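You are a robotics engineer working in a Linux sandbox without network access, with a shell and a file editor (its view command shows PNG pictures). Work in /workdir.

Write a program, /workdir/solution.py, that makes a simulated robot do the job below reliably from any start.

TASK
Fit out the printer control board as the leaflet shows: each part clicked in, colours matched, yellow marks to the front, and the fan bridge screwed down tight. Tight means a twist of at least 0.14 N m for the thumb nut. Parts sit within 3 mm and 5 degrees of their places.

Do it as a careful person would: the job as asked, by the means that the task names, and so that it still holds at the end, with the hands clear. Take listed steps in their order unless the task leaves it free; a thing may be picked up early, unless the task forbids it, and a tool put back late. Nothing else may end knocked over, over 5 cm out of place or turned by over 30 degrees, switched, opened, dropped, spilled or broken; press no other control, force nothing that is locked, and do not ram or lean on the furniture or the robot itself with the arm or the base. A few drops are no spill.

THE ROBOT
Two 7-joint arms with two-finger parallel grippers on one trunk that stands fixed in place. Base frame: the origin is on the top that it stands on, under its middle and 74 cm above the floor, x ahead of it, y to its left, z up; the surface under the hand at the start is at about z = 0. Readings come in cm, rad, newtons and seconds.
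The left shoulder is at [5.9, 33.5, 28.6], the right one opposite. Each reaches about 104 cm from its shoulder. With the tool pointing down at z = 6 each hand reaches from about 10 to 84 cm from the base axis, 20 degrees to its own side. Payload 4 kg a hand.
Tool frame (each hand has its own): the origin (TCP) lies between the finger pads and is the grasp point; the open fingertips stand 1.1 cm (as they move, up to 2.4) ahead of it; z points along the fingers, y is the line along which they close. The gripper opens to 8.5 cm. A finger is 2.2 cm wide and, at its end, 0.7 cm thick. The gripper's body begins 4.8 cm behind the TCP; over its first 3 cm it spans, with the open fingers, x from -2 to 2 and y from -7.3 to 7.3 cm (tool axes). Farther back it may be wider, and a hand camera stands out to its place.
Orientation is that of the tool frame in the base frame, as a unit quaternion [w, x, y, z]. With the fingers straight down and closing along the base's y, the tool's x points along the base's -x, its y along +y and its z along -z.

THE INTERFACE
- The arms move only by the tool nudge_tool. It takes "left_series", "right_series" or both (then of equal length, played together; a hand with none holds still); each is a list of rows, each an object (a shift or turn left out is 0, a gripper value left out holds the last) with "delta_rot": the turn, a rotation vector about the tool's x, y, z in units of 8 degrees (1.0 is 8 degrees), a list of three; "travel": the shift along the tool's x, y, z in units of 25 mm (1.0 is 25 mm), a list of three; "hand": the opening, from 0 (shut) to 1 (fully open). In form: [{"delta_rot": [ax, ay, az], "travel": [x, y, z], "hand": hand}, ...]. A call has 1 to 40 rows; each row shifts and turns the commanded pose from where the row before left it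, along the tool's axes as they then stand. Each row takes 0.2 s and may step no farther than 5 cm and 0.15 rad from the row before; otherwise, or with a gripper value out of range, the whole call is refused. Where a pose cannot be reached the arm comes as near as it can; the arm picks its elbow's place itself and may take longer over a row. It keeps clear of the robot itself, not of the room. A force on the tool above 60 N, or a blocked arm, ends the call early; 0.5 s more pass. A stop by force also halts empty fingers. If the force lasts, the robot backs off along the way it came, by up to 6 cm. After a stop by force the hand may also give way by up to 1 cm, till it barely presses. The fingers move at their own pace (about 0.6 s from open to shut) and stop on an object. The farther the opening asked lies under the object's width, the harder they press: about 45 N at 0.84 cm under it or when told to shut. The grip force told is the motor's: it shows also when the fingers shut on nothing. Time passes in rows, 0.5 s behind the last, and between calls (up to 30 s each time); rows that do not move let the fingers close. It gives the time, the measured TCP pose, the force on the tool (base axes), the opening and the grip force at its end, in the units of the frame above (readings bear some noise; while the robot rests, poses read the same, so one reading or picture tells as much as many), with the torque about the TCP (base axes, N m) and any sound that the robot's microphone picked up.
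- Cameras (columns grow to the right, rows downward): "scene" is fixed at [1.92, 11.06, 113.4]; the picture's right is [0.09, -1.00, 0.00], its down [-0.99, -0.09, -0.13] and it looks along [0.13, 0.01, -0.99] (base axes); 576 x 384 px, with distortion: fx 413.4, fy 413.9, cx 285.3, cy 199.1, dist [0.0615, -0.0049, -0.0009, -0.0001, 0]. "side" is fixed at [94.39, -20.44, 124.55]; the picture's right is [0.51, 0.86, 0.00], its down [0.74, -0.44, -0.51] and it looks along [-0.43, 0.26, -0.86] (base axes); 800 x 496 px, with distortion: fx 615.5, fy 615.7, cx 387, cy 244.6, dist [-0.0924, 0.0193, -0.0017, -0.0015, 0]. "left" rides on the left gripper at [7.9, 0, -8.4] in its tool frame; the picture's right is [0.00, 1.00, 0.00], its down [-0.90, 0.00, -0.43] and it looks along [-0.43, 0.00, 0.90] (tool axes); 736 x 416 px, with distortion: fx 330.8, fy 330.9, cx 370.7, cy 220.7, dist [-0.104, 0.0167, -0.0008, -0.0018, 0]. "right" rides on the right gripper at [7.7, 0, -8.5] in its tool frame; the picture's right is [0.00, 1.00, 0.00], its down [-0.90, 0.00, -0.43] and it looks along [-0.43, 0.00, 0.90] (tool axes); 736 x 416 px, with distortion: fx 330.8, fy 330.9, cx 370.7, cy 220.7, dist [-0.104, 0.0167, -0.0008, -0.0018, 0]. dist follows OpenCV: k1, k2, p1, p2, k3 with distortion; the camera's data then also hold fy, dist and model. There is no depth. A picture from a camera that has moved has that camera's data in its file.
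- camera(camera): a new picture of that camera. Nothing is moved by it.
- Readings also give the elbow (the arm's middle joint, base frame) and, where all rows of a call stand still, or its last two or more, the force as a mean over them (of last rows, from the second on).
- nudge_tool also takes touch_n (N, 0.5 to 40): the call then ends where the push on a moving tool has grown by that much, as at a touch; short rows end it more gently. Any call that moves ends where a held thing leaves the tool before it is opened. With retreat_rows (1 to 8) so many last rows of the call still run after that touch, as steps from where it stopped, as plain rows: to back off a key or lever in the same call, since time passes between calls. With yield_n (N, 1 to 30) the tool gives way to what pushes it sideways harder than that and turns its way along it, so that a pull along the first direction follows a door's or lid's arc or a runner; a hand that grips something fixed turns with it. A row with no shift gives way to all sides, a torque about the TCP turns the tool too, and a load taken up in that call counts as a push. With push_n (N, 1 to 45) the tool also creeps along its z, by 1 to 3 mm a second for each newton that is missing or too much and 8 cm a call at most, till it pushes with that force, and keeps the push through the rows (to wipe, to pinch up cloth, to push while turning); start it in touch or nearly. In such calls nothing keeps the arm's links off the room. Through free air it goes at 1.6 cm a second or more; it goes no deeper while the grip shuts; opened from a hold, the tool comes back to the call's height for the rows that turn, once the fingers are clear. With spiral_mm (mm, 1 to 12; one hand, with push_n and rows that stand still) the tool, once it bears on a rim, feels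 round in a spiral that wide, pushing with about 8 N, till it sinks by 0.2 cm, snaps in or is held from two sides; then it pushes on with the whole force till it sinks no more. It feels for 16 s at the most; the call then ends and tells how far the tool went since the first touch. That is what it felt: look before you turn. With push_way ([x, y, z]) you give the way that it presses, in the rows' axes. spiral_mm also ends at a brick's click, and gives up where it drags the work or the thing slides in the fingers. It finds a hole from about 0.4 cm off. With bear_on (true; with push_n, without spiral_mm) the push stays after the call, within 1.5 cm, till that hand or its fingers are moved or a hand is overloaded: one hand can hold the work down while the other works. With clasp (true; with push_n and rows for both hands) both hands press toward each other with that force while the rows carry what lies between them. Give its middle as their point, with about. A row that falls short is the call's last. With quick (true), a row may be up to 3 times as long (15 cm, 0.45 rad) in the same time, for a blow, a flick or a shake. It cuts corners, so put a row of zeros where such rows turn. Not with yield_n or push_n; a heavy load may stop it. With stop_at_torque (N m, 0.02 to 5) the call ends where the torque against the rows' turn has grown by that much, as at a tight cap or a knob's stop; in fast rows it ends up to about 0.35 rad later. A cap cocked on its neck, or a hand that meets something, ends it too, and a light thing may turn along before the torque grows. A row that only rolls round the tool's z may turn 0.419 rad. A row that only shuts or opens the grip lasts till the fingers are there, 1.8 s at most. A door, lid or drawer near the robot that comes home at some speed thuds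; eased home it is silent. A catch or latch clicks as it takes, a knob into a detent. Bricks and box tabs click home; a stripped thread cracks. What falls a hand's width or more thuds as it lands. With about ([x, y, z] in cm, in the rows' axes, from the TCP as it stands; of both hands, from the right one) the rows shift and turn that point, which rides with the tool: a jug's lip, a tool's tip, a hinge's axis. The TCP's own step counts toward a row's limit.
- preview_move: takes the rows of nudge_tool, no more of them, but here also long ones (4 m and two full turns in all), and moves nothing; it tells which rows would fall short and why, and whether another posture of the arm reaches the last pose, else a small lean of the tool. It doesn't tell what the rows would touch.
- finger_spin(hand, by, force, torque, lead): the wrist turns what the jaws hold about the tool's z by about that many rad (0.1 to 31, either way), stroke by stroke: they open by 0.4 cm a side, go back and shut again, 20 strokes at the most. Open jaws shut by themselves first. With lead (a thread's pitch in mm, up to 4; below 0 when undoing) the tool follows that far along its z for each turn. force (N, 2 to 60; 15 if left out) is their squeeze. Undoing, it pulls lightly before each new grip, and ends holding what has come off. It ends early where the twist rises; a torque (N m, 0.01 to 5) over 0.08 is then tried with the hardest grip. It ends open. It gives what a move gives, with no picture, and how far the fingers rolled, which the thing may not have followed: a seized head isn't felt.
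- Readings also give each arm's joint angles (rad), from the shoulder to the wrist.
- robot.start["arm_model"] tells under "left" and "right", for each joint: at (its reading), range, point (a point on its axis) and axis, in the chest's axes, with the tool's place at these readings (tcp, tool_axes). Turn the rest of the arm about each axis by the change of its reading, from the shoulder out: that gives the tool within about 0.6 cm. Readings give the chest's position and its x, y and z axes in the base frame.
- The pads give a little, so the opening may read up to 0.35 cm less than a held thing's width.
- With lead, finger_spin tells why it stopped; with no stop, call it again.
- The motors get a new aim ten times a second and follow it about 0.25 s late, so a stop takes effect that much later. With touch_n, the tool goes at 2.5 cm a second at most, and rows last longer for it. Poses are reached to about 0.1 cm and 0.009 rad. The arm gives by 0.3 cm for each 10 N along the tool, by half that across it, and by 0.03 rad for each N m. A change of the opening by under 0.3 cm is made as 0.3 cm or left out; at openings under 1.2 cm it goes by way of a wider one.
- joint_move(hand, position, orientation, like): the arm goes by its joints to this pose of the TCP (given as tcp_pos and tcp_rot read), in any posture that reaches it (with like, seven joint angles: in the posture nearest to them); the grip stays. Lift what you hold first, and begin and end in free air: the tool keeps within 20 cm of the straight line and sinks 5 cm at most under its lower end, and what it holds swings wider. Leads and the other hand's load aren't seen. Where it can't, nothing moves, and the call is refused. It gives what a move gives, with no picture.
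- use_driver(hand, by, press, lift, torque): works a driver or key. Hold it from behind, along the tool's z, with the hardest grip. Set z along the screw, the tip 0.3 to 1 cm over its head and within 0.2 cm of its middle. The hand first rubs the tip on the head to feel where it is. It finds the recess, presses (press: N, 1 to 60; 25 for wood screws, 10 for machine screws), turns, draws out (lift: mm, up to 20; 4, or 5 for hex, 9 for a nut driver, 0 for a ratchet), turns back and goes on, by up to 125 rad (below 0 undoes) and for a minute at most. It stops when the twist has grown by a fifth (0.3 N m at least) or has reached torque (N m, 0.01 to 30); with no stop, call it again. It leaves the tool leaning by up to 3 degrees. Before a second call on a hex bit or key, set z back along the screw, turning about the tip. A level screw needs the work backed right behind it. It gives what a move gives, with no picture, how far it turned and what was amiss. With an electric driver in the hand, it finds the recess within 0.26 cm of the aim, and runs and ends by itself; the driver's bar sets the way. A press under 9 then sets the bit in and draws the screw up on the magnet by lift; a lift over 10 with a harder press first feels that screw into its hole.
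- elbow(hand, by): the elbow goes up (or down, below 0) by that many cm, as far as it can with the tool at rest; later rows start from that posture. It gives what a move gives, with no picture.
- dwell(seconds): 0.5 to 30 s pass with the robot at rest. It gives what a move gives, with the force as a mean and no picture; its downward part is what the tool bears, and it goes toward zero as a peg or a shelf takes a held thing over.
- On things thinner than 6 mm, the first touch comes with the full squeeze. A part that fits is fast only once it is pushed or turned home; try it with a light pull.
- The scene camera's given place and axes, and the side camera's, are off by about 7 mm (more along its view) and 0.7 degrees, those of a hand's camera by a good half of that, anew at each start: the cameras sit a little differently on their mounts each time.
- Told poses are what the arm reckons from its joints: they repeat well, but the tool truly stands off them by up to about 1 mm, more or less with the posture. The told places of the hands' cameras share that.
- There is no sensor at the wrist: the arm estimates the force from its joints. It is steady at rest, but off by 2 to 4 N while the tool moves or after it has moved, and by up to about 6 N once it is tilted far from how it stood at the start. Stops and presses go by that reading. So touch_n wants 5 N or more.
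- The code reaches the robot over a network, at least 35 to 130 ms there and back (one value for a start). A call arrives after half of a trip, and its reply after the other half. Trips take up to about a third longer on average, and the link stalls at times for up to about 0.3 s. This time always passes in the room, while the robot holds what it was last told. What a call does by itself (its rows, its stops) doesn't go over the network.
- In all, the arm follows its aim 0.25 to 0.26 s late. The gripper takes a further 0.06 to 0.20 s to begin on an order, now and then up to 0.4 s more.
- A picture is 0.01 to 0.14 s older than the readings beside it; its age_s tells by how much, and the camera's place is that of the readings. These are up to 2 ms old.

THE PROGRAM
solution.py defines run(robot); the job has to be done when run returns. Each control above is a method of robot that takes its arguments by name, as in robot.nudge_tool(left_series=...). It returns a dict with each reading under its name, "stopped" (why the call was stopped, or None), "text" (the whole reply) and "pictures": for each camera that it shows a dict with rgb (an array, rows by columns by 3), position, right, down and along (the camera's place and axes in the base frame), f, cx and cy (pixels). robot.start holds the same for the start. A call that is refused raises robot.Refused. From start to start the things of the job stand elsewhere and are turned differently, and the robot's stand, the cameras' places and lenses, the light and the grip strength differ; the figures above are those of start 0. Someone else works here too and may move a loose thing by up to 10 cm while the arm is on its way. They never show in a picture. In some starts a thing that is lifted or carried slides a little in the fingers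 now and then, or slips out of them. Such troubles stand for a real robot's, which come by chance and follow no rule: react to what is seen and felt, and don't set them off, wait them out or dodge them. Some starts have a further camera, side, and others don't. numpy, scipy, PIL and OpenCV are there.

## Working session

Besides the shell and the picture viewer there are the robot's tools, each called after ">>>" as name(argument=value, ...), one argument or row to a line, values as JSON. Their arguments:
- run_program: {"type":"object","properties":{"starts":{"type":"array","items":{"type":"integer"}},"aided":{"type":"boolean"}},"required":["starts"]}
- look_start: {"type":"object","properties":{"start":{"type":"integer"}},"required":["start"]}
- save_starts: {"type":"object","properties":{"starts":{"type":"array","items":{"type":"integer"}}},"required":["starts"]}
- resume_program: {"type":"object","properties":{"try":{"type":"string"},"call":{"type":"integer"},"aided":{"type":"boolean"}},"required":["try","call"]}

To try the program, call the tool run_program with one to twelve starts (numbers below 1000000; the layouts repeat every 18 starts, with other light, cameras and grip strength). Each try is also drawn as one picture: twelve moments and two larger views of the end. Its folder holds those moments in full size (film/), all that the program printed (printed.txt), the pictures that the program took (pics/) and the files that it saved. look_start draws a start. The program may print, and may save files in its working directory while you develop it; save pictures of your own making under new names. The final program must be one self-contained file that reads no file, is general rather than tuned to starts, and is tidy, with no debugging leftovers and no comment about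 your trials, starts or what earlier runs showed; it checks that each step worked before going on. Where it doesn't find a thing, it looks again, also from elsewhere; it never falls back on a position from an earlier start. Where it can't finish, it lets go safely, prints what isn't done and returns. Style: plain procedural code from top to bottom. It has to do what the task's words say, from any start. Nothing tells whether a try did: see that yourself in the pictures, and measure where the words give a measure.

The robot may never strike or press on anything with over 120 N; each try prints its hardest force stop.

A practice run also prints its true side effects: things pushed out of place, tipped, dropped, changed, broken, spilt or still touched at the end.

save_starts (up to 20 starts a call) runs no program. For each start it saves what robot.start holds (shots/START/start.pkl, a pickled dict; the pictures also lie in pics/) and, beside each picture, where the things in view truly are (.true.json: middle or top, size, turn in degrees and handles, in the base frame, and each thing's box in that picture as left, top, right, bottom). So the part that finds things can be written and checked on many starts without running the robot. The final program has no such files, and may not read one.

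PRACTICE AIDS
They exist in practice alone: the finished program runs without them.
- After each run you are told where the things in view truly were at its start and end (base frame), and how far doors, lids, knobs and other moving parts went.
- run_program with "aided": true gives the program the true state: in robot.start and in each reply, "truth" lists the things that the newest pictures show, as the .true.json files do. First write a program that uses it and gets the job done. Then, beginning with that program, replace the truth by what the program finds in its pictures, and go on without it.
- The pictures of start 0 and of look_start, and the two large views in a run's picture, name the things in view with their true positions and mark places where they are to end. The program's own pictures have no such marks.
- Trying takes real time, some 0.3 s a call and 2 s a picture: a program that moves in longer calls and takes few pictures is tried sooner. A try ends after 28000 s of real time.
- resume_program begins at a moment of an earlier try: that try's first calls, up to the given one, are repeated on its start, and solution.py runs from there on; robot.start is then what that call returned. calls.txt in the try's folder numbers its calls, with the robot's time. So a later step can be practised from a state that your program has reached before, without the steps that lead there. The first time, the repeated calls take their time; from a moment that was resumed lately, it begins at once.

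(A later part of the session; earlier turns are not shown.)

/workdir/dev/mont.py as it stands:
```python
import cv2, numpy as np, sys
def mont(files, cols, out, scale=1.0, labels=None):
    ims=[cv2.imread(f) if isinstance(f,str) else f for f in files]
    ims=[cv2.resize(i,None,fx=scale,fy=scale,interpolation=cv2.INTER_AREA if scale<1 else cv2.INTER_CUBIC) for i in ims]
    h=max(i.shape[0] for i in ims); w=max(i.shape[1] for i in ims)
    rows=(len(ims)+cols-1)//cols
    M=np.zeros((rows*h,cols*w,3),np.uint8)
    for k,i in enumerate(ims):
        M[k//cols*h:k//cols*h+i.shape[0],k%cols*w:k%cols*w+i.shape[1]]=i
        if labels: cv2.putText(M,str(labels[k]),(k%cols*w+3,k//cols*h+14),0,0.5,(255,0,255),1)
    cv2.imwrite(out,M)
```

>>> run_program(
  starts=[0],
  aided=true,
)

```text
start 0: the program ran to its end; ended at 20 s after 16 calls; force stops 0; side effects: none; picture: runs/002_start0/film.png
truly, at the start (base frame, cm): orange spacer middle [9.9, -9.0, 1.7], turned -46.0 degrees; orange spacer middle [35.5, -29.7, 1.7], turned -54.0 degrees; fan bridge middle [51.7, -19.7, 1.0], turned -174.0 degrees; purple stepper driver middle [28.7, 39.9, 0.7], turned -85.0 degrees; red stepper driver middle [22.5, 31.4, 0.7], turned 31.0 degrees; blue stepper driver middle [23.6, 53.4, 0.7], turned 174.0 degrees; white stepper driver middle [42.2, 58.7, 0.7], turned 171.0 degrees; processor module middle [43.0, 34.4, 0.7], turned 71.0 degrees; black relay middle [19.3, 37.4, 0.8], turned 89.0 degrees; red fuse middle [41.2, -5.7, 0.2], turned -112.0 degrees; blue fuse middle [24.1, 10.4, 0.2], turned -107.0 degrees; green terminal block middle [20.1, -7.3, 0.7], turned -75.0 degrees; orange terminal block middle [21.4, 4.9, 0.7], turned 142.0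 degrees; thumb nut middle [28.1, -19.1, 1.3], turned -165.0 degrees; thumb nut middle [12.1, -16.1, 0.7], turned 65.0 degrees; leaflet middle [58.5, 14.9, 13.3], turned -89.0 degrees
truly, at the end (base frame, cm): orange spacer middle [9.9, -9.0, 1.7], turned -46.0 degrees; orange spacer middle [35.5, -29.7, 1.7], turned -54.0 degrees; fan bridge middle [51.7, -19.7, 1.0], turned -174.0 degrees; purple stepper driver middle [28.7, 39.9, 0.7], turned -85.0 degrees; red stepper driver middle [22.5, 31.4, 0.7], turned 31.0 degrees; blue stepper driver middle [23.6, 53.4, 0.7], turned 174.0 degrees; white stepper driver middle [42.2, 58.7, 0.7], turned 171.0 degrees; processor module middle [43.0, 34.4, 0.7], turned 71.0 degrees; black relay middle [19.3, 37.4, 0.8], turned 89.0 degrees; red fuse middle [41.2, -5.7, 0.2], turned -112.0 degrees; blue fuse middle [24.1, 10.4, 0.2], turned -107.0 degrees; green terminal block middle [20.1, -7.3, 0.7], turned -75.0 degrees; orange terminal block middle [21.4, 4.9, 0.7], turned 142.0 degrees; thumb nut middle [28.1, -19.1, 1.3], turned -165.0 degrees; thumb nut middle [12.1, -16.1, 0.7], turned 65.0 degrees; white parts holder middle [32.4, -12.6, 0.9], turned -87.0 degrees
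the tool turned by [0.0, 0.262, 0.0] rad about the base axes)', 'right hand would fall short': 'row 2 (row 2: joint 4 at its end (1 is at the shoulder); short by 2.0 cm and 0.0 rad; no clear posture reaches the last pose from here; it does with the tool turned by [0.0, 0.262, 0.0] rad about the base axes)', 'truth': [{'name': 'orange spacer', 'centre': [9.9, -9.0, 1.7], 'size': [1.3, 1.3, 3.4], 'yaw': -46.0, 'tilt': 0, 'foot_top_z': [0.0, 3.4]}, {'name': 'orange spacer', 'centre': [35.5, -29.7, 1.7], 'size': [1.3, 1.3, 3.4], 'yaw': -54.0, 'tilt': 0, 'foot_top_z': [0.0, 3.4]}, {'name': 'fan bridge', 'centre': [51.7, -19.7, 1.0], 'size': [20.6, 4.4, 1.4], 'yaw': -174.0, 'tilt': 2, 'foot_top_z': [0.0, 2.0]}, {'name': 'purple stepper driver', 'centre': [28.7, 39.9, 0.7], 'size': [1.5, 2.0, 2.3], 'yaw': -85.0, 'tilt': 103, 'foot_top_z': [-0.3, 1.7]}, {'name': 'red stepper driver', 'centre': [22.5, 31.4, 0.7], 'size': [1.5, 2.0, 2.3], 'yaw': 31.0, 'tilt': 103, 'foot_top_z': [-0.3, 1.7]}, {'name': 'blue stepper driver', 'centre': [23.6, 53.4, 0.7], 'size': [1.5, 2.0, 2.3], 'yaw': 174.0, 'tilt': 103, 'foot_top_z': [-0.3, 1.7]}, {'name': 'white stepper driver', 'centre': [42.2, 58.7, 0.7], 'size': [1.5, 2.0, 2.3], 'yaw': 171.0, 'tilt': 103, 'foot_top_z': [-0.3, 1.7]}, {'name': 'processor module', 'centre': [43.0, 34.4, 0.7], 'size': [1.8, 4.5, 1.3], 'yaw': 71.0, 'tilt': 0, 'foot_top_z': [0.0, 1.3]}, {'name': 'black relay', 'centre': [19.3, 37.4, 0.8], 'size': [1.6, 2.0, 2.2], 'yaw': 89.0, 'tilt': 90, 'foot_top_z': [0.0, 1.6]}, {'name': 'red fuse', 'centre': [41.2, -5.7, 0.2], 'size': [1.9, 0.5, 2.0], 'yaw': -112.0, 'tilt': 87, 'foot_top_z': [-0.1, 0.5]}, {'name': 'blue fuse', 'centre': [24.1, 10.4, 0.2], 'size': [1.9, 0.5, 2.0], 'yaw': -107.0, 'tilt': 87, 'foot_top_z': [-0.1, 0.5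]}, {'name': 'green terminal block', 'centre': [20.1, -7.3, 0.7], 'size': [2.0, 1.4, 2.2], 'yaw': -75.0, 'tilt': 90, 'foot_top_z': [0.0, 1.4]}, {'name': 'orange terminal block', 'centre': [21.4, 4.9, 0.7], 'size': [1.5, 1.4, 2.2], 'yaw': 142.0, 'tilt': 90, 'foot_top_z': [0.0, 1.4]}, {'name': 'thumb nut', 'centre': [28.1, -19.1, 1.3], 'size': [2.2, 2.2, 1.3], 'yaw': -165.0, 'tilt': 0, 'foot_top_z': [0.6, 1.9]}, {'name': 'thumb nut', 'centre': [12.1, -16.1, 0.7], 'size': [2.2, 2.2, 1.3], 'yaw': 65.0, 'tilt': 0, 'foot_top_z': [0.0, 1.3]}, {'name': 'white parts holder', 'centre': [32.4, -12.6, 0.9], 'size': [19.0, 10.0, 1.8], 'yaw': -87.0, 'tilt': 0, 'foot_top_z': [0.0, 1.8]}], 'pictures': {}}
```

```bash
cd /workdir; ls -R runs/002_start0 | head -70; cat runs/002_start0/calls.txt; cut -c1-600 runs/002_start0/printed.txt | head -120
```

```text
runs/002_start0:
calls.txt
film
film.png
pics
printed.txt
solution.py

runs/002_start0/film:
00_0s.png
01_0s.png
02_5s.png
03_5s.png
04_5s.png
05_11s.png
06_11s.png
07_16s.png
08_16s.png
09_16s.png
10_20s.png
11_20s.png

runs/002_start0/pics:
000_left.json
000_left.png
000_right.json
000_right.png
000_scene.json
000_scene.png
000_side.json
000_side.png
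002_right.json
002_right.png
005_right.json
005_right.png
007_right.json
007_right.png
010_right.json
010_right.png
012_right.json
012_right.png
015_right.json
015_right.png
017_right.json
017_right.png
1 2.5 s joint_move
2 2.6 s camera
3 5.3 s joint_move
4 5.3 s camera
5 8.2 s joint_move
6 8.3 s camera
7 10.8 s joint_move
8 10.9 s camera
9 13.7 s joint_move
10 13.7 s camera
11 16.0 s joint_move
12 16.1 s camera
13 18.6 s joint_move
14 18.7 s camera
15 19.5 s nudge_tool
16 19.6 s preview_move
['Refused', 'start']
dict_keys(['stopped', 'text', 'clock', 'left_tcp_pos', 'left_tcp_rot', 'left_contact_force', 'left_wrist_torque', 'left_finger_gap', 'left_gripper_force', 'left_joint angles', 'left_elbow', 'right_tcp_pos', 'right_tcp_rot', 'right_contact_force', 'right_wrist_torque', 'right_finger_gap', 'right_gripper_force', 'right_joint angles', 'right_elbow', 'chest position', 'chest axes', 'truth', 'pictures', 'arm_model'])
[{'name': 'orange spacer', 'centre': [9.9, -9.0, 1.7], 'size': [1.3, 1.3, 3.4], 'yaw': -46.0, 'tilt': 0, 'foot_top_z': [0.0, 3.4]}, {'name': 'orange spacer', 'centre': [35.5, -29.7, 1.7], 'size': [1.3, 1.3, 3.4], 'yaw': -54.0, 'tilt': 0, 'foot_top_z': [0.0, 3.4]}, {'name': 'fan bridge', 'centre': [51.7, -19.7, 1.0], 'size': [20.6, 4.4, 1.4], 'yaw': -174.0, 'tilt': 2, 'foot_top_z': [0.0, 2.0]}, {'name': 'purple stepper driver', 'centre': [28.7, 39.9, 0.7], 'size': [1.5, 2.0, 2.3], 'yaw': -85.0, 'tilt': 103, 'foot_top_z': [-0.3, 1.7]}, {'name': 'red stepper driver', 'centre': [22.5, 31.4, 0.7], 
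[41.19524719 15.         26.36035914] clock: 2.5
left_tcp_pos: [35.53, 51.57, 36.14]
left_tcp_rot: [0.0, 0.0, 1.0, -0.001]
left_contact_force: [0.0, 0.0, 0.0]
left_wrist_torque: [0.0, 0.0, 0.0]
left_finger_gap: 8.53
left_gripper_force: 0.1
left_joint angles: [-0.201, 0.082, 0.407, 1.604, -0.035, 1.464, -2.532]
left_elbow: [9.5, 34.29, 70.49]
right_tcp_pos: [41.13, 15.03, 26.34]
right_tcp_rot: [0.295, 0.002, 0.956, -0.001]
right_contact_force: [1.0, 0.1, -2.9]
right_wrist_torque: [-0.05, 0.13, 0.18]
right_finger_gap: 8.53
right_gripper_force: 0.0
right_joint angles: [1.368, 0.564, 0.251, 1.419, 0.503, 0.988, 1.728]
right_elbow: [11.1, -10.97, 64.09]
chest position: [-0.0, -0.01, 28.57]
chest axes: [[1.0, 0.0, 0.0], [0.0, 1.0, 0.0], [0.0, 0.0, 1.0]]
taken dict_keys(['stopped', 'text', 'taken', 'truth', 'pictures'])
[52.33363569 25.         24.29330813] clock: 5.3
left_tcp_pos: [35.53, 51.56, 36.14]
left_tcp_rot: [0.0, 0.0, 1.0, -0.001]
left_contact_force: [0.0, 0.0, 0.0]
left_wrist_torque: [0.01, -0.01, 0.0]
left_finger_gap: 8.53
left_gripper_force: 0.1
left_joint angles: [-0.201, 0.082, 0.407, 1.604, -0.035, 1.464, -2.532]
left_elbow: [9.5, 34.29, 70.49]
right_tcp_pos: [52.37, 25.0, 24.27]
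right_tcp_rot: [0.256, 0.002, 0.967, 0.0]
right_contact_force: [1.6, -0.4, -1.1]
right_wrist_torque: [-0.03, 0.34, 0.01]
right_finger_gap: 8.53
right_gripper_force: 0.0
right_joint angles: [1.119, 0.955, 0.138, 0.67, 0.349, 1.271, 2.021]
right_elbow: [21.49, -2.28, 52.8]
chest position: [-0.0, -0.01, 28.57]
chest axes: [[1.0, 0.0, 0.0], [0.0, 1.0, 0.0], [0.0, 0.0, 1.0]]
taken dict_keys(['stopped', 'text', 'taken', 'truth', 'pictures'])
[52.33363569  5.         24.29330813] clock: 8.2
left_tcp_pos: [35.53, 51.56, 36.14]
left_tcp_rot: [0.0, 0.0, 1.0, -0.001]
left_contact_force: [0.0, 0.0, 0.0]
left_wrist_torque: [0.0, 0.0, 0.0]
left_finger_gap: 8.53
left_gripper_force: 0.0
left_joint angles: [-0.201, 0.082, 0.407, 1.604, -0.035, 1.464, -2.532]
left_elbow: [9.5, 34.29, 70.49]
right_tcp_pos: [52.32, 4.96, 24.38]
right_tcp_rot: [0.254, 0.0, 0.967, 0.002]
right_contact_force: [1.1, -2.6, -4.2]
right_wrist_torque: [0.38, -0.16, 0.24]
right_finger_gap: 8.53
right_gripper_force: 0.0
right_joint angles: [0.867, 0.517, -0.017, 1.508, 0.539, 0.846, 1.951]
right_elbow: [19.8, -17.49, 65.19]
chest position: [-0.0, -0.01, 28.57]
chest axes: [[1.0, 0.0, 0.0], [0.0, 1.0, 0.0], [0.0, 0.0, 1.0]]
taken dict_keys(['stopped', 'text', 'taken', 'truth', 'pictures'])
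[48.9870463  25.         16.67225534] clock: 10.8
left_tcp_pos: [35.52, 51.57, 36.14]
left_tcp_rot: [0.0, 0.0, 1.0, -0.001]
left_contact_force: [0.0, 0.1, 0.0]
left_wrist_torque: [-0.02, -0.01, 0.0]
left_finger_gap: 8.53
left_gripper_force: 0.0
left_joint angles: [-0.201, 0.082, 0.407, 1.604, -0.035, 1.464, -2.532]
left_elbow: [9.5, 34.29, 70.49]
right_tcp_pos: [48.98, 25.05, 16.59]
right_tcp_rot: [0.216, 0.002, 0.976, -0.001]
right_contact_force: [0.2, 0.1, -2.9]
right_wrist_torque: [0.11, -0.06, 0.02]
right_finger_gap: 8.53
right_gripper_force: 0.1
right_joint angles: [1.094, 0.977, 0.002, 0.831, 0.421, 1.161, 1.908]
right_elbow: [22.49, -2.22, 52.11]
chest position: [-0.0, -0.01, 28.57]
chest axes: [[1.0, 0.0, 0.0], [0.0, 1.0, 0.0], [0.0, 0.0, 1.0]]
taken dict_keys(['stopped', 'text', 'taken', 'truth', 'pictures'])
[48.9870463   5.         16.67225534] clock: 13.7
left_tcp_pos: [35.53, 51.56, 36.14]
left_tcp_rot: [0.0, 0.0, 1.0, -0.001]
left_contact_force: [0.0, 0.0, 0.0]
left_wrist_torque: [0.01, 0.0, 0.0]
left_finger_gap: 8.53
left_gripper_force: 0.0
left_joint angles: [-0.201, 0.082, 0.407, 1.604, -0.035, 1.464, -2.532]
left_elbow: [9.5, 34.29, 70.49]
right_tcp_pos: [48.97, 4.94, 16.68]
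right_tcp_rot: [0.213, 0.002, 0.977, 0.0]
right_contact_force: [2.3, -0.3, -1.0]
right_wrist_torque: [0.05, 0.44, -0.13]
right_finger_gap: 8.53
right_gripper_force: 0.1
right_joint angles: [0.899, 0.586, 0.002, 1.625, 0.515, 0.721, 1.887]
right_elbow: [20.91, -15.1, 63.61]
chest position: [-0.0, -0.01, 28.57]
chest axes: [[1.0, 0.0, 0.0], [0.0, 1.0, 0.0], [0.0, 0.0, 1.0]]
taken dict_keys(['stopped', 'text', 'taken', 'truth', 'pictures'])
[36.68432461 13.         10.44125811] clock: 16.0
left_tcp_pos: [35.53, 51.56, 36.14]
left_tcp_rot: [0.0, 0.0, 1.0, -0.001]
left_contact_force: [-0.1, 0.0, 0.0]
left_wrist_torque: [-0.01, 0.0, 0.0]
left_finger_gap: 8.53
left_gripper_force: 0.1
left_joint angles: [-0.201, 0.082, 0.407, 1.604, -0.035, 1.464, -2.532]
left_elbow: [9.5, 34.29, 70.49]
right_tcp_pos: [36.69, 13.01, 10.47]
right_tcp_rot: [-0.133, 0.002, 0.991, -0.001]
right_contact_force: [1.8, 2.1, -1.3]
right_wrist_torque: [-0.28, 0.29, 0.07]
right_finger_gap: 8.53
right_gripper_force: 0.1
right_joint angles: [0.735, 0.908, -0.279, 1.173, 0.007, 1.244, 2.208]
right_elbow: [30.92, -11.31, 54.61]
```

```bash
cd /workdir; python3 -c "
import sys,cv2; sys.path.insert(0,'dev')
from mont import *
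P='runs/002_start0/pics/'
r=lambda n: cv2.rotate(cv2.imread(P+n+'_right.png'),cv2.ROTATE_180)
mont([r('002')],1,'viz/a.png',2.2)
mont([r('005'),r('007'),r('010'),r('012')],2,'viz/b.png',1.3)
mont([r('015'),r('017')],1,'viz/c.png',2)
"; sed -n 120,200p runs/002_start0/printed.txt | cut -c1-500
```

```text
right_elbow: [30.92, -11.31, 54.61]
chest position: [-0.0, -0.01, 28.57]
chest axes: [[1.0, 0.0, 0.0], [0.0, 1.0, 0.0], [0.0, 0.0, 1.0]]
taken dict_keys(['stopped', 'text', 'taken', 'truth', 'pictures'])
[ 34.68432461 -12.          10.44125811] clock: 18.6
left_tcp_pos: [35.53, 51.56, 36.14]
left_tcp_rot: [0.0, 0.0, 1.0, -0.001]
left_contact_force: [-0.1, 0.0, 0.0]
left_wrist_torque: [0.0, -0.01, 0.0]
left_finger_gap: 8.53
left_gripper_force: 0.1
left_joint angles: [-0.201, 0.082, 0.407, 1.604, -0.035, 1.464, -2.532]
left_elbow: [9.5, 34.29, 70.49]
right_tcp_pos: [34.63, -12.03, 10.46]
right_tcp_rot: [-0.135, 0.001, 0.991, 0.0]
right_contact_force: [2.5, 0.8, -0.8]
right_wrist_torque: [-0.06, 0.49, -0.03]
right_finger_gap: 8.53
right_gripper_force: 0.1
right_joint angles: [0.099, 0.649, -0.613, 1.871, 0.236, 0.953, 2.33]
right_elbow: [31.1, -31.18, 62.3]
chest position: [-0.0, -0.01, 28.57]
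chest axes: [[1.0, 0.0, 0.0], [0.0, 1.0, 0.0], [0.0, 0.0, 1.0]]
taken dict_keys(['stopped', 'text', 'taken', 'truth', 'pictures'])
clock: 19.5
left_tcp_pos: [35.53, 51.56, 36.15]
left_tcp_rot: [0.0, 0.0, 1.0, -0.001]
left_contact_force: [-0.1, 0.0, 0.0]
left_wrist_torque: [0.0, 0.0, 0.0]
left_finger_gap: 8.53
left_gripper_force: 0.0
left_joint angles: [-0.201, 0.082, 0.407, 1.604, -0.035, 1.464, -2.532]
left_elbow: [9.5, 34.29, 70.49]
right_tcp_pos: [35.37, -12.03, 12.88]
right_tcp_rot: [-0.135, 0.002, 0.991, 0.0]
right_contact_force: [2.0, -0.1, -0.6]
right_wrist_torque: [-0.22, 0.37, 0.14]
right_finger_gap: 8.53
right_gripper_force: 0.0
right_joint angles: [0.079, 0.618, -0.634, 1.824, 0.215, 1.03, 2.349]
right_elbow: [30.0, -31.79, 63.09]
right joints allow a turn about the tool's z of: [6.283, -1.745]
chest position: [-0.0, -0.01, 28.57]
chest axes: [[1.0, 0.0, 0.0], [0.0, 1.0, 0.0], [0.0, 0.0, 1.0]] dict_keys(['stopped', 'text', 'clock', 'left_tcp_pos', 'left_tcp_rot', 'left_contact_force', 'left_wrist_torque', 'left_finger_gap', 'left_gripper_force', 'left_joint angles', 'left_elbow', 'right_tcp_pos', 'right_tcp_rot', 'right_contact_force', 'right_wrist_torque', 'right_finger_gap', 'right_gripper_force', 'right_joint angles', 'right_elbow', "right joints allow a turn about the tool's z of", 'chest position', 'chest axes', 'tru
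{'stopped': None, 'text': 'right hand would fall short: row 2 (row 2: joint 4 at its end (1 is at the shoulder); short by 2.0 cm and 0.0 rad; no clear posture reaches the last pose from here; it does with the tool turned by [0.0, 0.262, 0.0] rad about the base axes)', 'right hand would fall short': 'row 2 (row 2: joint 4 at its end (1 is at the shoulder); short by 2.0 cm and 0.0 rad; no clear posture reaches the last pose from here; it does with the tool turned by [0.0, 0.262, 0.0] rad about the
```

View /workdir/viz/a.png

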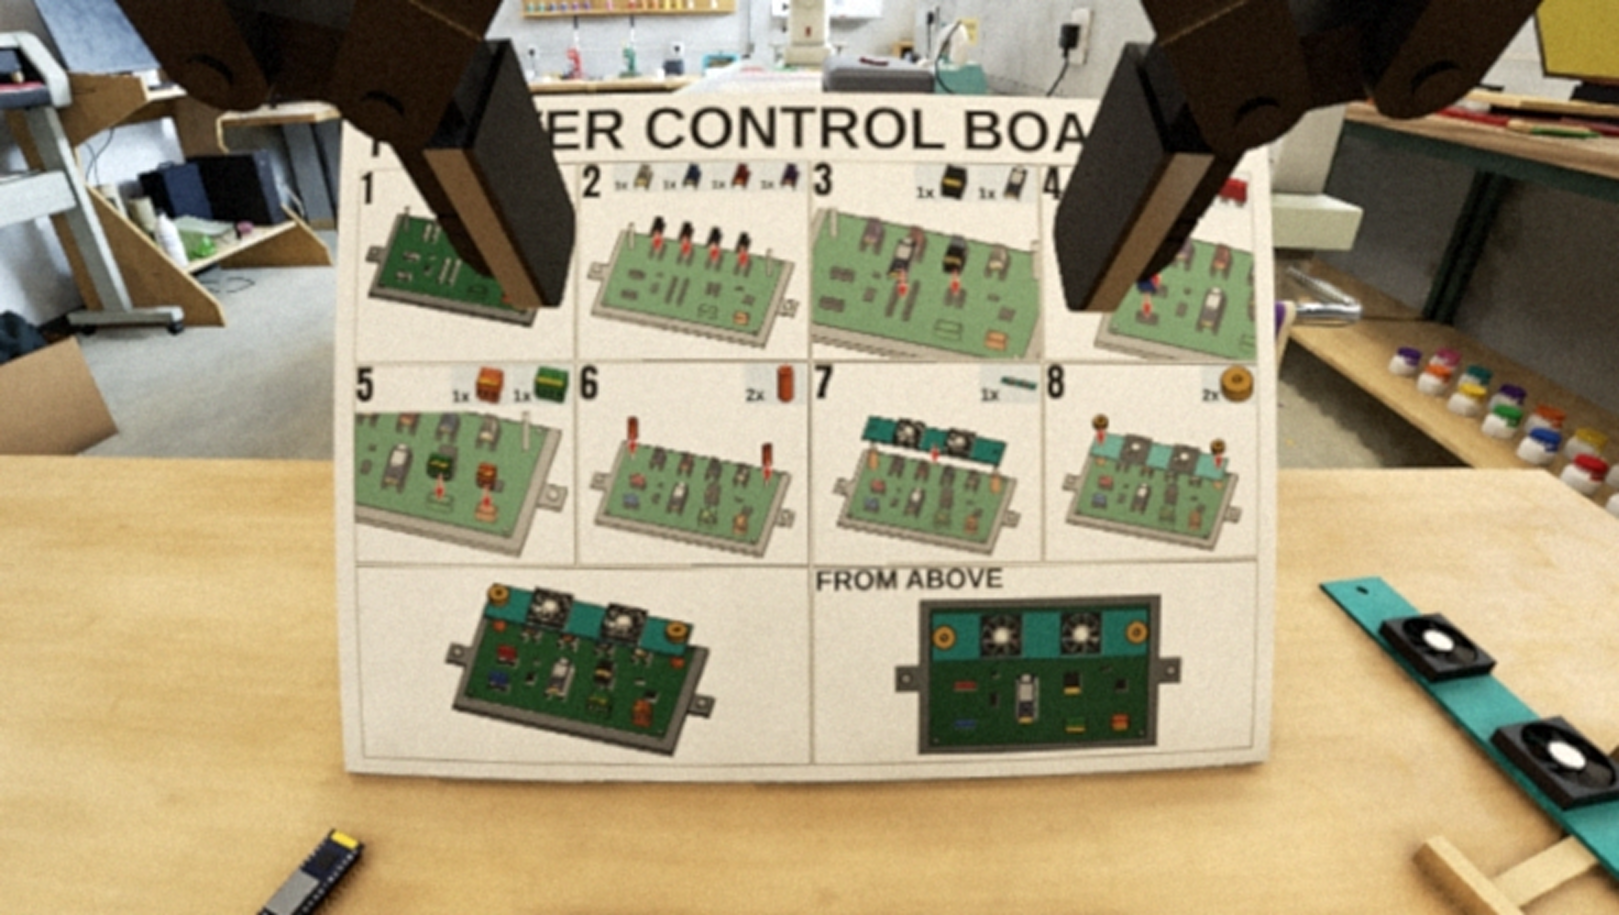

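View /workdir/viz/b.png

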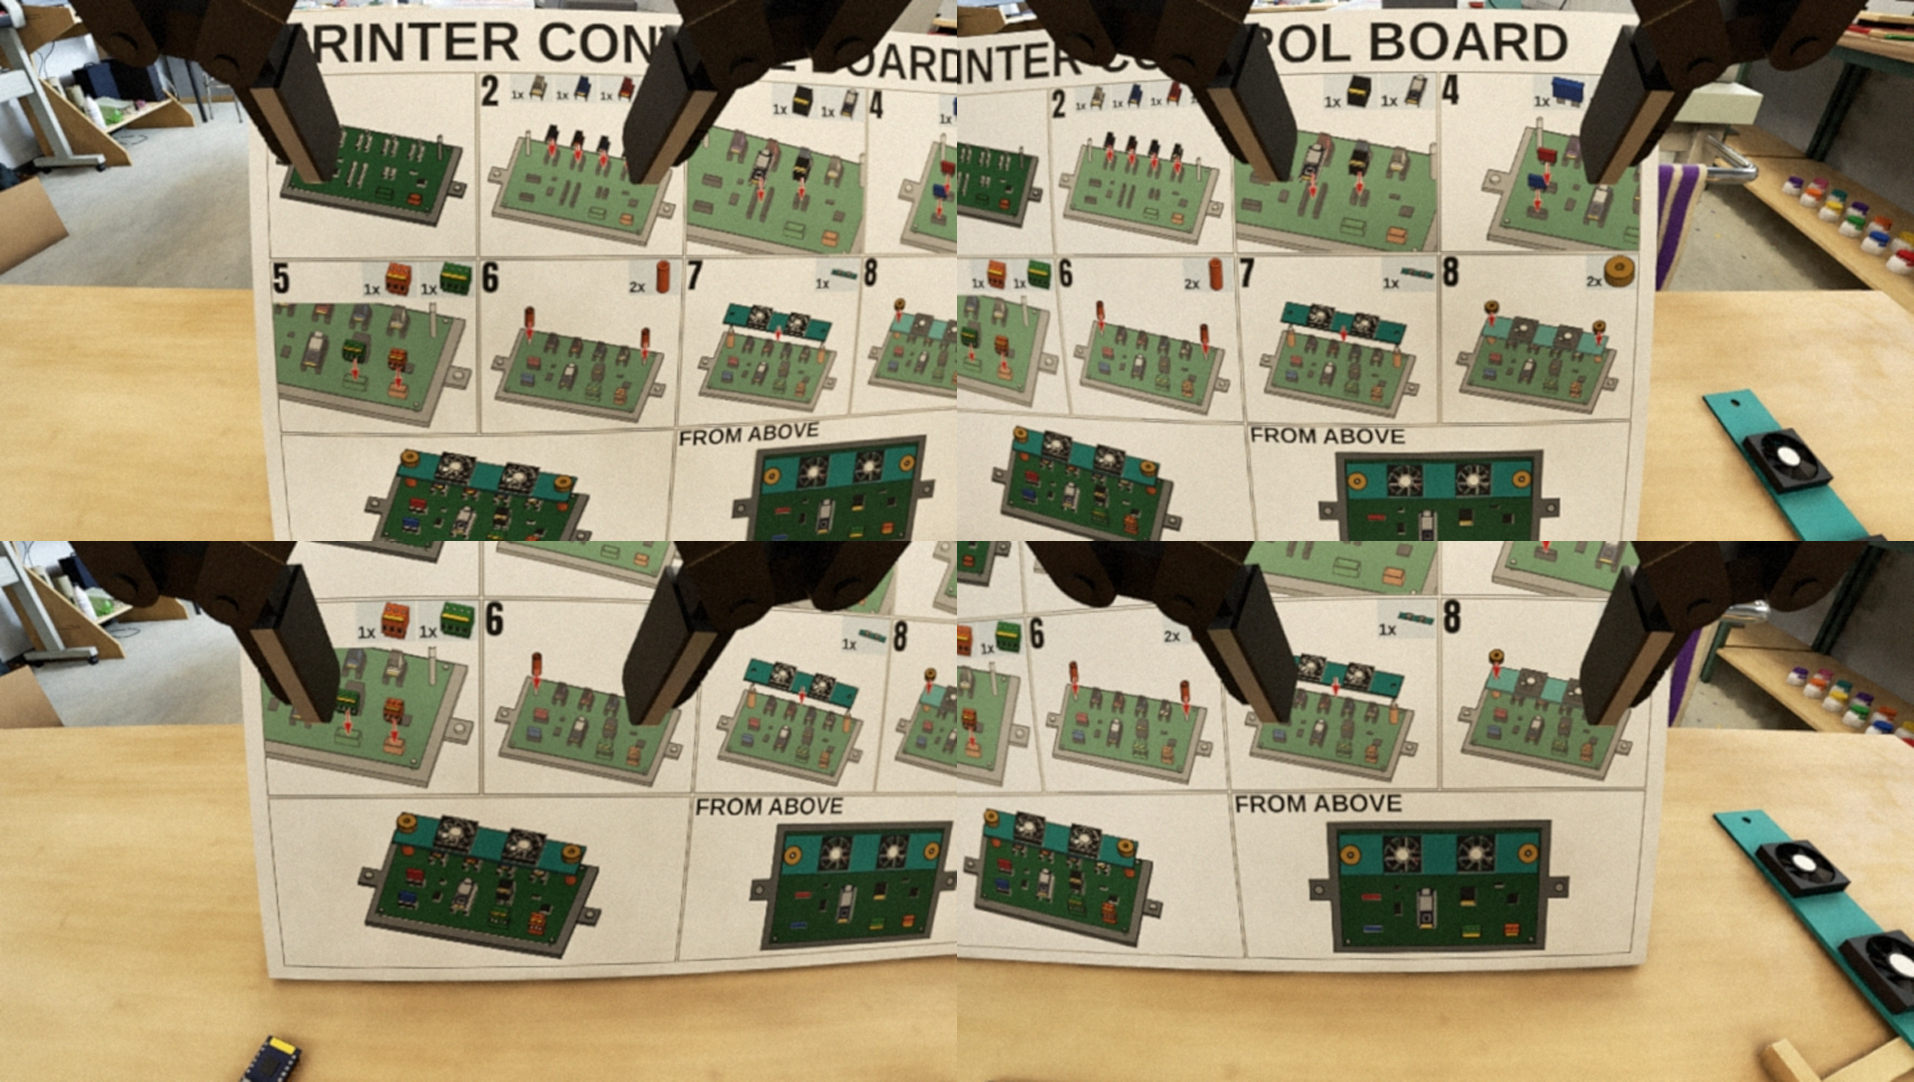

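View /workdir/viz/c.png

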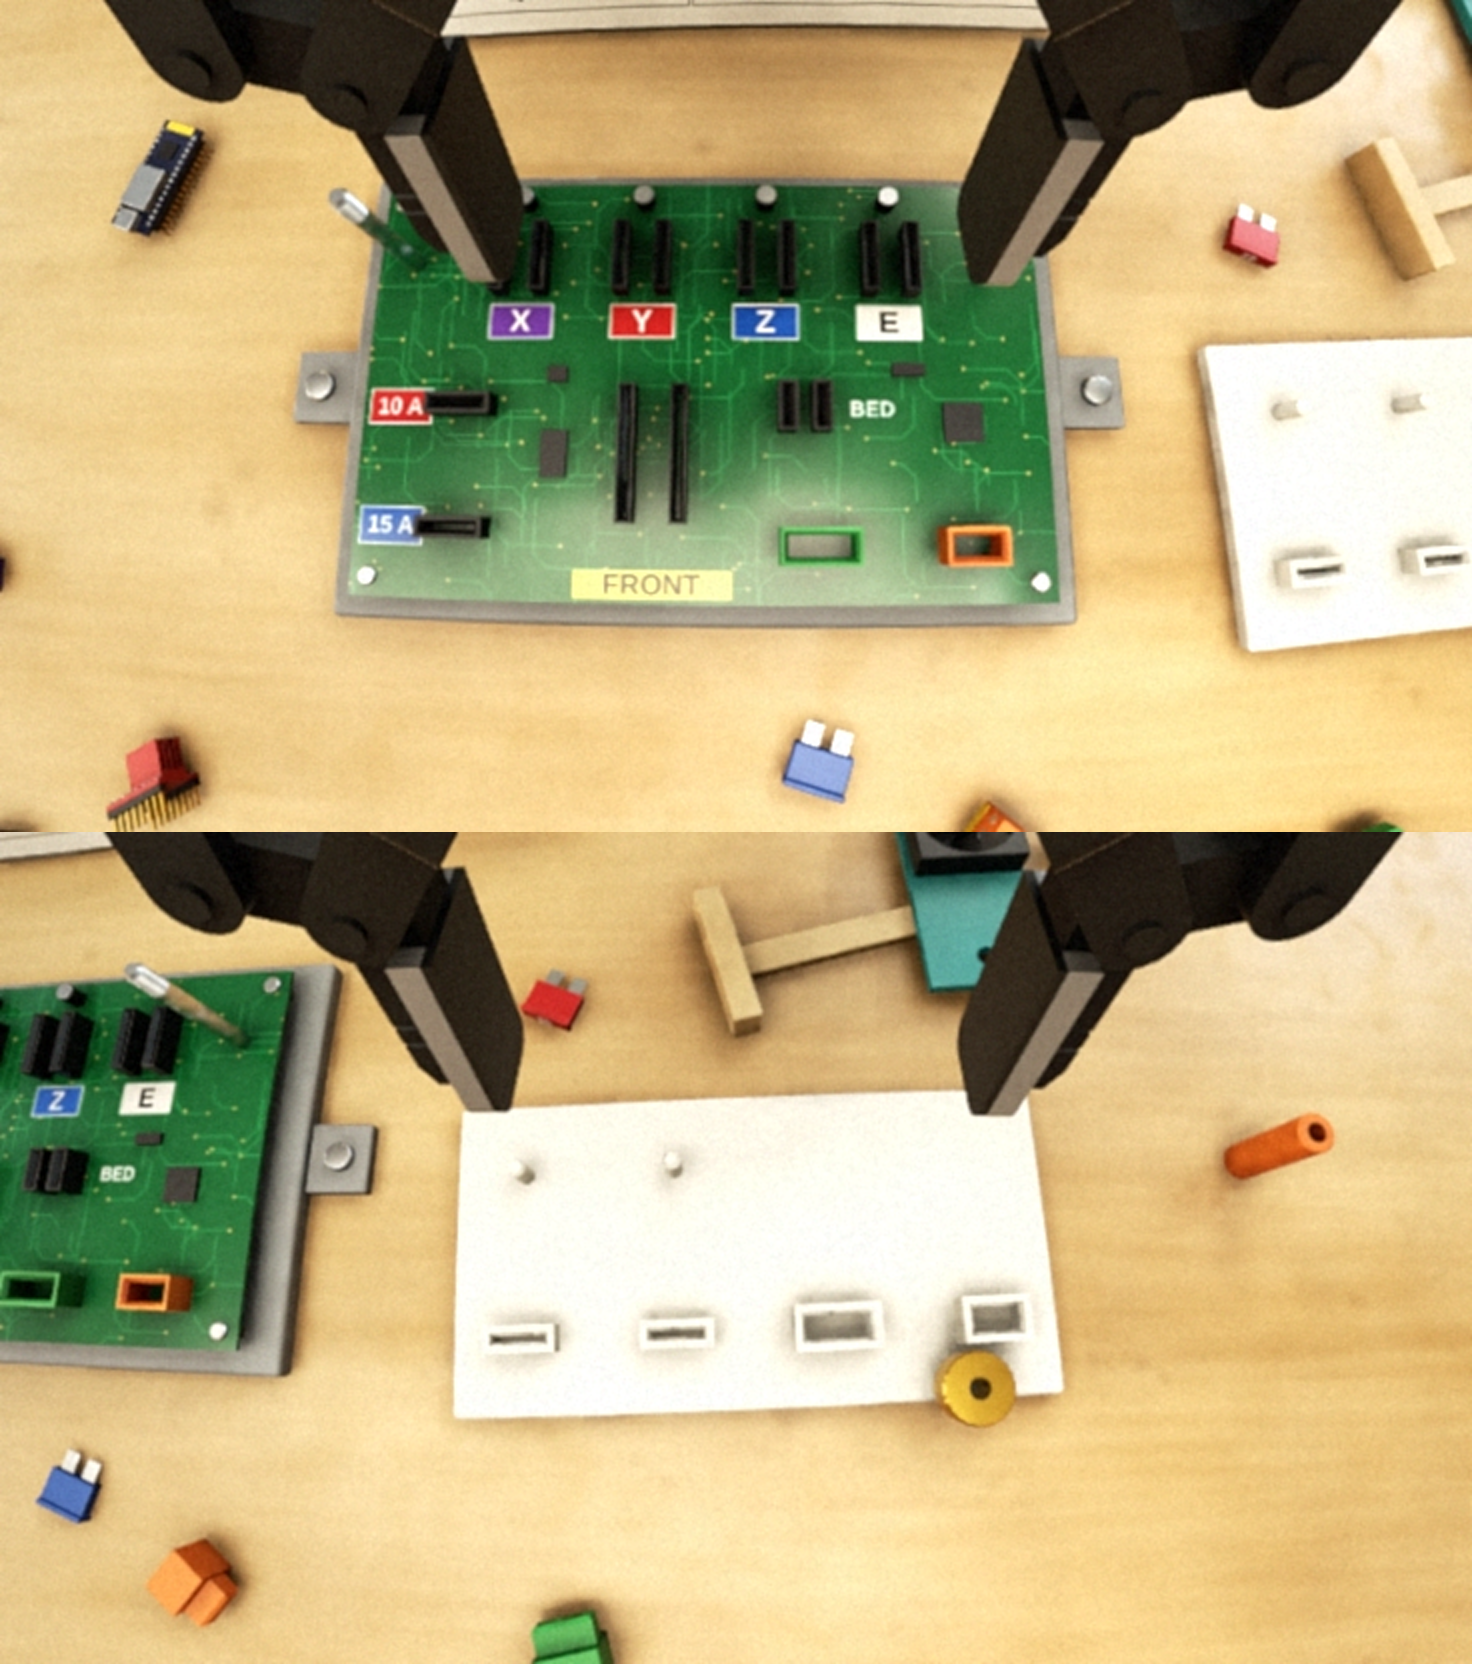

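```bash
cd /workdir; cat > solution.py <<'E'
import numpy as np, pickle, time
from scipy.spatial.transform import Rotation as Rot
def quat(R):
    x,y,z,w=Rot.from_matrix(R).as_quat(); return [float(w),float(x),float(y),float(z)]
DOWN=np.diag([-1.,1,-1])
CAM=np.array([7.7,0,-8.5]); AL=np.array([-0.43,0,0.9024])
def rz(a): return Rot.from_euler('z',a,degrees=True).as_matrix()
def ry(a): return Rot.from_euler('y',a,degrees=True).as_matrix()
def run(robot):
    log=[]
    def look(h,target,dist,pitch,yaw=0,name=''):
        R=rz(yaw)@ry(-(pitch-25.5))@DOWN
        p=np.array(target)-dist*(R@AL)-R@CAM
        p[2]=max(p[2],4.0)
        try:
            r=robot.joint_move(hand=h,position=[float(v) for v in p],orientation=quat(R))
        except robot.Refused as e:
            print('refused',name,yaw,e); return
        c=robot.camera(camera=h)
        log.append(dict(name=name,hand=h,target=target,pic=c['pictures'][h],pos=r[h+'_tcp_pos'],rot=r[h+'_tcp_rot'],yaw=yaw,pitch=pitch))
        return r
    def up(h):
        robot.nudge_tool(**{h+'_series':[{'travel':[0,0,-1.5]}]*3})
    for t in robot.start['truth']:
        n=t['name']
        if n in('leaflet','fan bridge'): continue
        c=t['centre']
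        if c[0]<13: continue
        h='left' if c[1]>20 else 'right'
        if n=='processor module': yaws=[(25,0),(25,60),(45,-20),(45,70)]
        else: yaws=[(20,0),(30,90),(30,180),(30,-90)]
        for pitch,yaw in yaws:
            if look(h,c,13,pitch,yaw,n): up(h)
    pickle.dump(log,open('log.pkl','wb'))
E
```

```text
(no output)
```

>>> run_program(
  starts=[0],
  aided=true,
)

```text
start 0: the program ran to its end; ended at 279 s after 128 calls; force stops 0; side effects: none; picture: runs/003_start0/film.png
truly, at the start (base frame, cm): orange spacer middle [9.9, -9.0, 1.7], turned -46.0 degrees; orange spacer middle [35.5, -29.7, 1.7], turned -54.0 degrees; fan bridge middle [51.7, -19.7, 1.0], turned -174.0 degrees; purple stepper driver middle [28.7, 39.9, 0.7], turned -85.0 degrees; red stepper driver middle [22.5, 31.4, 0.7], turned 31.0 degrees; blue stepper driver middle [23.6, 53.4, 0.7], turned 174.0 degrees; white stepper driver middle [42.2, 58.7, 0.7], turned 171.0 degrees; processor module middle [43.0, 34.4, 0.7], turned 71.0 degrees; black relay middle [19.3, 37.4, 0.8], turned 89.0 degrees; red fuse middle [41.2, -5.7, 0.2], turned -112.0 degrees; blue fuse middle [24.1, 10.4, 0.2], turned -107.0 degrees; green terminal block middle [20.1, -7.3, 0.7], turned -75.0 degrees; orange terminal block middle [21.4, 4.9, 0.7], turned 142.0 degrees; thumb nut middle [28.1, -19.1, 1.3], turned -165.0 degrees; thumb nut middle [12.1, -16.1, 0.7], turned 65.0 degrees; leaflet middle [58.5, 14.9, 13.3], turned -89.0 degrees
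truly, at the end (base frame, cm): orange spacer middle [9.9, -9.0, 1.7], turned -46.0 degrees; orange spacer middle [35.5, -29.7, 1.7], turned -54.0 degrees; fan bridge middle [51.7, -19.7, 1.0], turned -174.0 degrees; purple stepper driver middle [28.7, 39.9, 0.7], turned -85.0 degrees; red stepper driver middle [22.5, 31.4, 0.7], turned 31.0 degrees; blue stepper driver middle [23.6, 53.4, 0.7], turned 174.0 degrees; white stepper driver middle [42.2, 58.7, 0.7], turned 171.0 degrees; processor module middle [43.0, 34.4, 0.7], turned 71.0 degrees; black relay middle [19.3, 37.4, 0.8], turned 89.0 degrees; red fuse middle [41.2, -5.7, 0.2], turned -112.0 degrees; blue fuse middle [24.1, 10.4, 0.2], turned -107.0 degrees; green terminal block middle [20.1, -7.3, 0.7], turned -75.0 degrees; orange terminal block middle [21.4, 4.9, 0.7], turned 142.0 degrees; thumb nut middle [25.2, -18.5, 1.3], turned -178.0 degrees; thumb nut middle [10.3, -21.2, 0.7], turned 82.0 degrees; white parts holder middle [30.8, -13.1, 0.9], turned -100.0 degrees
refused red stepper driver 0 it found no way there; nothing moved
refused red stepper driver 90 it found no way there; nothing moved
refused red stepper driver 180 it found no way there; nothing moved
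refused red stepper driver -90 it found no way there; nothing moved
refused black relay 0 it found no way there; nothing moved
refused black relay 90 it found no way there; nothing moved
refused black relay 180 it found no way there; nothing moved
refused black relay -90 it found no way there; nothing moved
```

>>> save_starts(
  starts=[18,19,20,36,1000,54321],
)

```text
shots/18: start.pkl, pics/000_scene.true.json, pics/000_right.true.json, pics/000_left.true.json, pics/000_side.true.json
shots/19: start.pkl, pics/000_scene.true.json, pics/000_right.true.json, pics/000_left.true.json, pics/000_side.true.json
shots/20: start.pkl, pics/000_scene.true.json, pics/000_right.true.json, pics/000_left.true.json, pics/000_side.true.json
shots/36: start.pkl, pics/000_scene.true.json, pics/000_right.true.json, pics/000_left.true.json, pics/000_side.true.json
shots/1000: start.pkl, pics/000_scene.true.json, pics/000_right.true.json, pics/000_left.true.json, pics/000_side.true.json
shots/54321: start.pkl, pics/000_scene.true.json, pics/000_right.true.json, pics/000_left.true.json, pics/000_side.true.json
```

```bash
cd /workdir; ls runs/003_start0; python3 - <<'E'
import json,glob
for i in [0,18,36,1,19,2,20,1000,10,54321,15]:
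    T={}
    for c in ['scene','side','left','right']:
        for t in json.load(open(f'/workdir/shots/{i}/pics/000_{c}.true.json'))['things']:
            T[(t['name'],tuple(t['centre']))]=t
    print(i, '; '.join(f"{t['name']} {t['centre'][0]:.1f},{t['centre'][1]:.1f},{t['centre'][2]} t{t['tilt']} y{t['yaw']}" for k,t in sorted(T.items())[:4]))
    import pickle
    d=pickle.load(open(f'/workdir/shots/{i}/start.pkl','rb'))
    print('   ',d['left_tcp_pos'],d['right_tcp_pos'],d['chest position'],d['arm_model']['left']['point'][0],[ (k,p['rgb'].shape,p['f'],p['dist'][:2]) for k,p in d['pictures'].items() if k in('left','right')])
E
python3 - <<'E'
import sys,cv2,pickle,numpy as np; sys.path.insert(0,'/workdir/dev')
from mont import *
L=pickle.load(open('/workdir/runs/003_start0/log.pkl','rb'))
ims=[];lab=[]
for l in L:
    p=l['pic']; d=np.array(l['target'])-p['position']; u=p['cx']+p['f']*(d@p['right'])/(d@p['along']); v=p['cy']+p['f']*(d@p['down'])/(d@p['along'])
    w=75 if 'proc' in l['name'] else 50
    im=cv2.getRectSubPix(p['rgb'][:,:,::-1].copy(),(2*w,2*w),(u,v))
    ims.append(cv2.resize(cv2.rotate(im,cv2.ROTATE_180),(400,400),interpolation=cv2.INTER_CUBIC)); lab.append(l['name']+' %d'%l['yaw'])
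print(len(ims))
mont(ims[:16],4,'/workdir/viz/a.png',labels=lab[:16])
mont(ims[16:32],4,'/workdir/viz/b.png',labels=lab[16:32])
mont(ims[32:],4,'/workdir/viz/c.png',labels=lab[32:])
E
```

```text
calls.txt
film
film.png
log.pkl
pics
printed.txt
solution.py
0 black relay 19.3,37.4,0.8 t90 y89.0; blue fuse 24.1,10.4,0.2 t87 y-107.0; blue stepper driver 23.6,53.4,0.7 t103 y174.0; fan bridge 51.7,-19.7,1.0 t2 y-174.0
    [35.53, 51.56, 36.14] [37.58, 1.65, 36.39] [-0.0, -0.01, 28.57] [6.0, 33.0, -12.83] [('right', (416, 736, 3), 330.8, array([-0.104 ,  0.0167])), ('left', (416, 736, 3), 330.8, array([-0.104 ,  0.0167]))]
18 black relay 19.3,37.4,0.8 t90 y89.0; blue fuse 24.1,10.4,0.2 t87 y-107.0; blue stepper driver 23.6,53.4,0.7 t103 y174.0; cone insert 43.3,69.5,2.2 t0 y90.0
    [41.38, 53.69, 31.7] [37.65, 0.76, 32.77] [0.0, -0.02, 28.6] [6.0, 33.0, -12.83] [('right', (416, 736, 3), 330.8, array([-0.104 ,  0.0167])), ('left', (416, 736, 3), 330.8, array([-0.104 ,  0.0167]))]
36 black relay 19.3,37.4,0.8 t90 y89.0; blue fuse 24.1,10.4,0.2 t87 y-107.0; blue stepper driver 23.6,53.4,0.7 t103 y174.0; fan bridge 51.7,-19.7,1.0 t2 y-174.0
    [43.05, 55.94, 27.27] [45.14, 8.99, 28.31] [-0.0, -0.01, 28.57] [6.0, 33.0, -12.83] [('right', (416, 736, 3), 330.8, array([-0.104 ,  0.0167])), ('left', (416, 736, 3), 330.8, array([-0.104 ,  0.0167]))]
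1 black relay 10.9,43.8,0.8 t90 y-69.0; blue fuse 32.7,1.5,0.2 t87 y127.0; blue stepper driver 9.3,26.3,0.7 t103 y9.0; fan bridge 34.6,-12.0,2.1 t0 y-72.0
    [34.5, 52.35, 35.55] [37.48, 3.03, 37.04] [0.0, 0.0, 28.57] [6.0, 33.0, -12.83] [('right', (416, 736, 3), 330.8, array([-0.104 ,  0.0167])), ('left', (416, 736, 3), 330.8, array([-0.104 ,  0.0167]))]
19 black relay 10.9,43.8,0.8 t90 y-69.0; blue fuse 32.7,1.5,0.2 t87 y127.0; blue stepper driver 9.3,26.3,0.7 t103 y9.0; bridge rest 34.6,-12.0,0.7 t0 y-72.0
    [43.62, 45.09, 31.78] [37.56, 2.53, 26.6] [-0.0, -0.01, 28.59] [6.0, 33.0, -12.83] [('right', (416, 736, 3), 330.8, array([-0.104 ,  0.0167])), ('left', (416, 736, 3), 330.8, array([-0.104 ,  0.0167]))]
2 black relay 20.6,6.1,0.8 t90 y157.0; blue fuse 22.7,21.5,0.2 t87 y34.0; blue stepper driver 21.3,25.8,0.7 t103 y-153.0; bridge rest 43.3,-14.0,0.7 t0 y-90.0
    [38.53, 25.07, 34.62] [44.64, -11.03, 27.8] [0.01, -0.01, 28.58] [6.0, 33.0, -12.83] [('right', (416, 736, 3), 330.8, array([-0.104 ,  0.0167])), ('left', (416, 736, 3), 330.8, array([-0.104 ,  0.0167]))]
20 black relay 20.6,6.1,0.8 t90 y157.0; blue fuse 22.7,21.5,0.2 t87 y34.0; blue stepper driver 21.3,25.8,0.7 t103 y-153.0; fan bridge 43.3,-14.0,2.1 t0 y-90.0
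    [41.77, 19.19, 26.87] [36.32, -9.76, 35.71] [0.01, 0.01, 28.58] [6.0, 33.0, -12.83] [('right', (416, 736, 3), 330.8, array([-0.104 ,  0.0167])), ('left', (416, 736, 3), 330.8, array([-0.104 ,  0.0167]))]
1000 black relay 28.1,49.4,0.8 t90 y105.0; blue fuse 43.7,-10.5,0.2 t87 y80.0; blue stepper driver 33.1,43.4,0.7 t103 y-67.0; fan bridge 47.0,-33.2,2.0 t8 y60.0
    [41.02, 20.85, 36.14] [44.06, -13.07, 32.05] [-0.01, -0.01, 28.58] [6.0, 33.0, -12.83] [('right', (416, 736, 3), 330.8, array([-0.104 ,  0.0167])), ('left', (416, 736, 3), 330.8, array([-0.104 ,  0.0167]))]
10 black relay 28.1,49.4,0.8 t90 y105.0; blue fuse 43.7,-10.5,0.2 t87 y80.0; blue stepper driver 33.1,43.4,0.7 t103 y-67.0; bridge rest 43.8,-25.2,0.7 t0 y-81.0
    [39.82, 23.02, 36.21] [42.71, -17.08, 26.3] [0.01, -0.0, 28.56] [6.0, 33.0, -12.83] [('right', (416, 736, 3), 330.8, array([-0.104 ,  0.0167])), ('left', (416, 736, 3), 330.8, array([-0.104 ,  0.0167]))]
54321 black relay 15.8,6.7,0.8 t90 y170.0; blue fuse 25.1,-10.5,0.2 t87 y-49.0; blue stepper driver 21.5,26.0,0.7 t103 y-13.0; fan bridge 59.1,-29.7,1.0 t1 y-166.0
    [45.9, -2.42, 37.15] [44.75, -43.95, 36.93] [0.0, 0.01, 28.58] [6.0, 33.0, -12.83] [('right', (416, 736, 3), 330.8, array([-0.104 ,  0.0167])), ('left', (416, 736, 3), 330.8, array([-0.104 ,  0.0167]))]
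15 black relay 15.8,6.7,0.8 t90 y170.0; blue fuse 25.1,-10.5,0.2 t87 y-49.0; blue stepper driver 21.5,26.0,0.7 t103 y-13.0; fan bridge 59.1,-29.7,1.0 t1 y-166.0
    [54.34, -1.16, 28.03] [42.15, -46.42, 36.04] [0.01, 0.01, 28.58] [6.0, 33.0, -12.83] [('right', (416, 736, 3), 330.8, array([-0.104 ,  0.0167])), ('left', (416, 736, 3), 330.8, array([-0.104 ,  0.0167]))]
40
```

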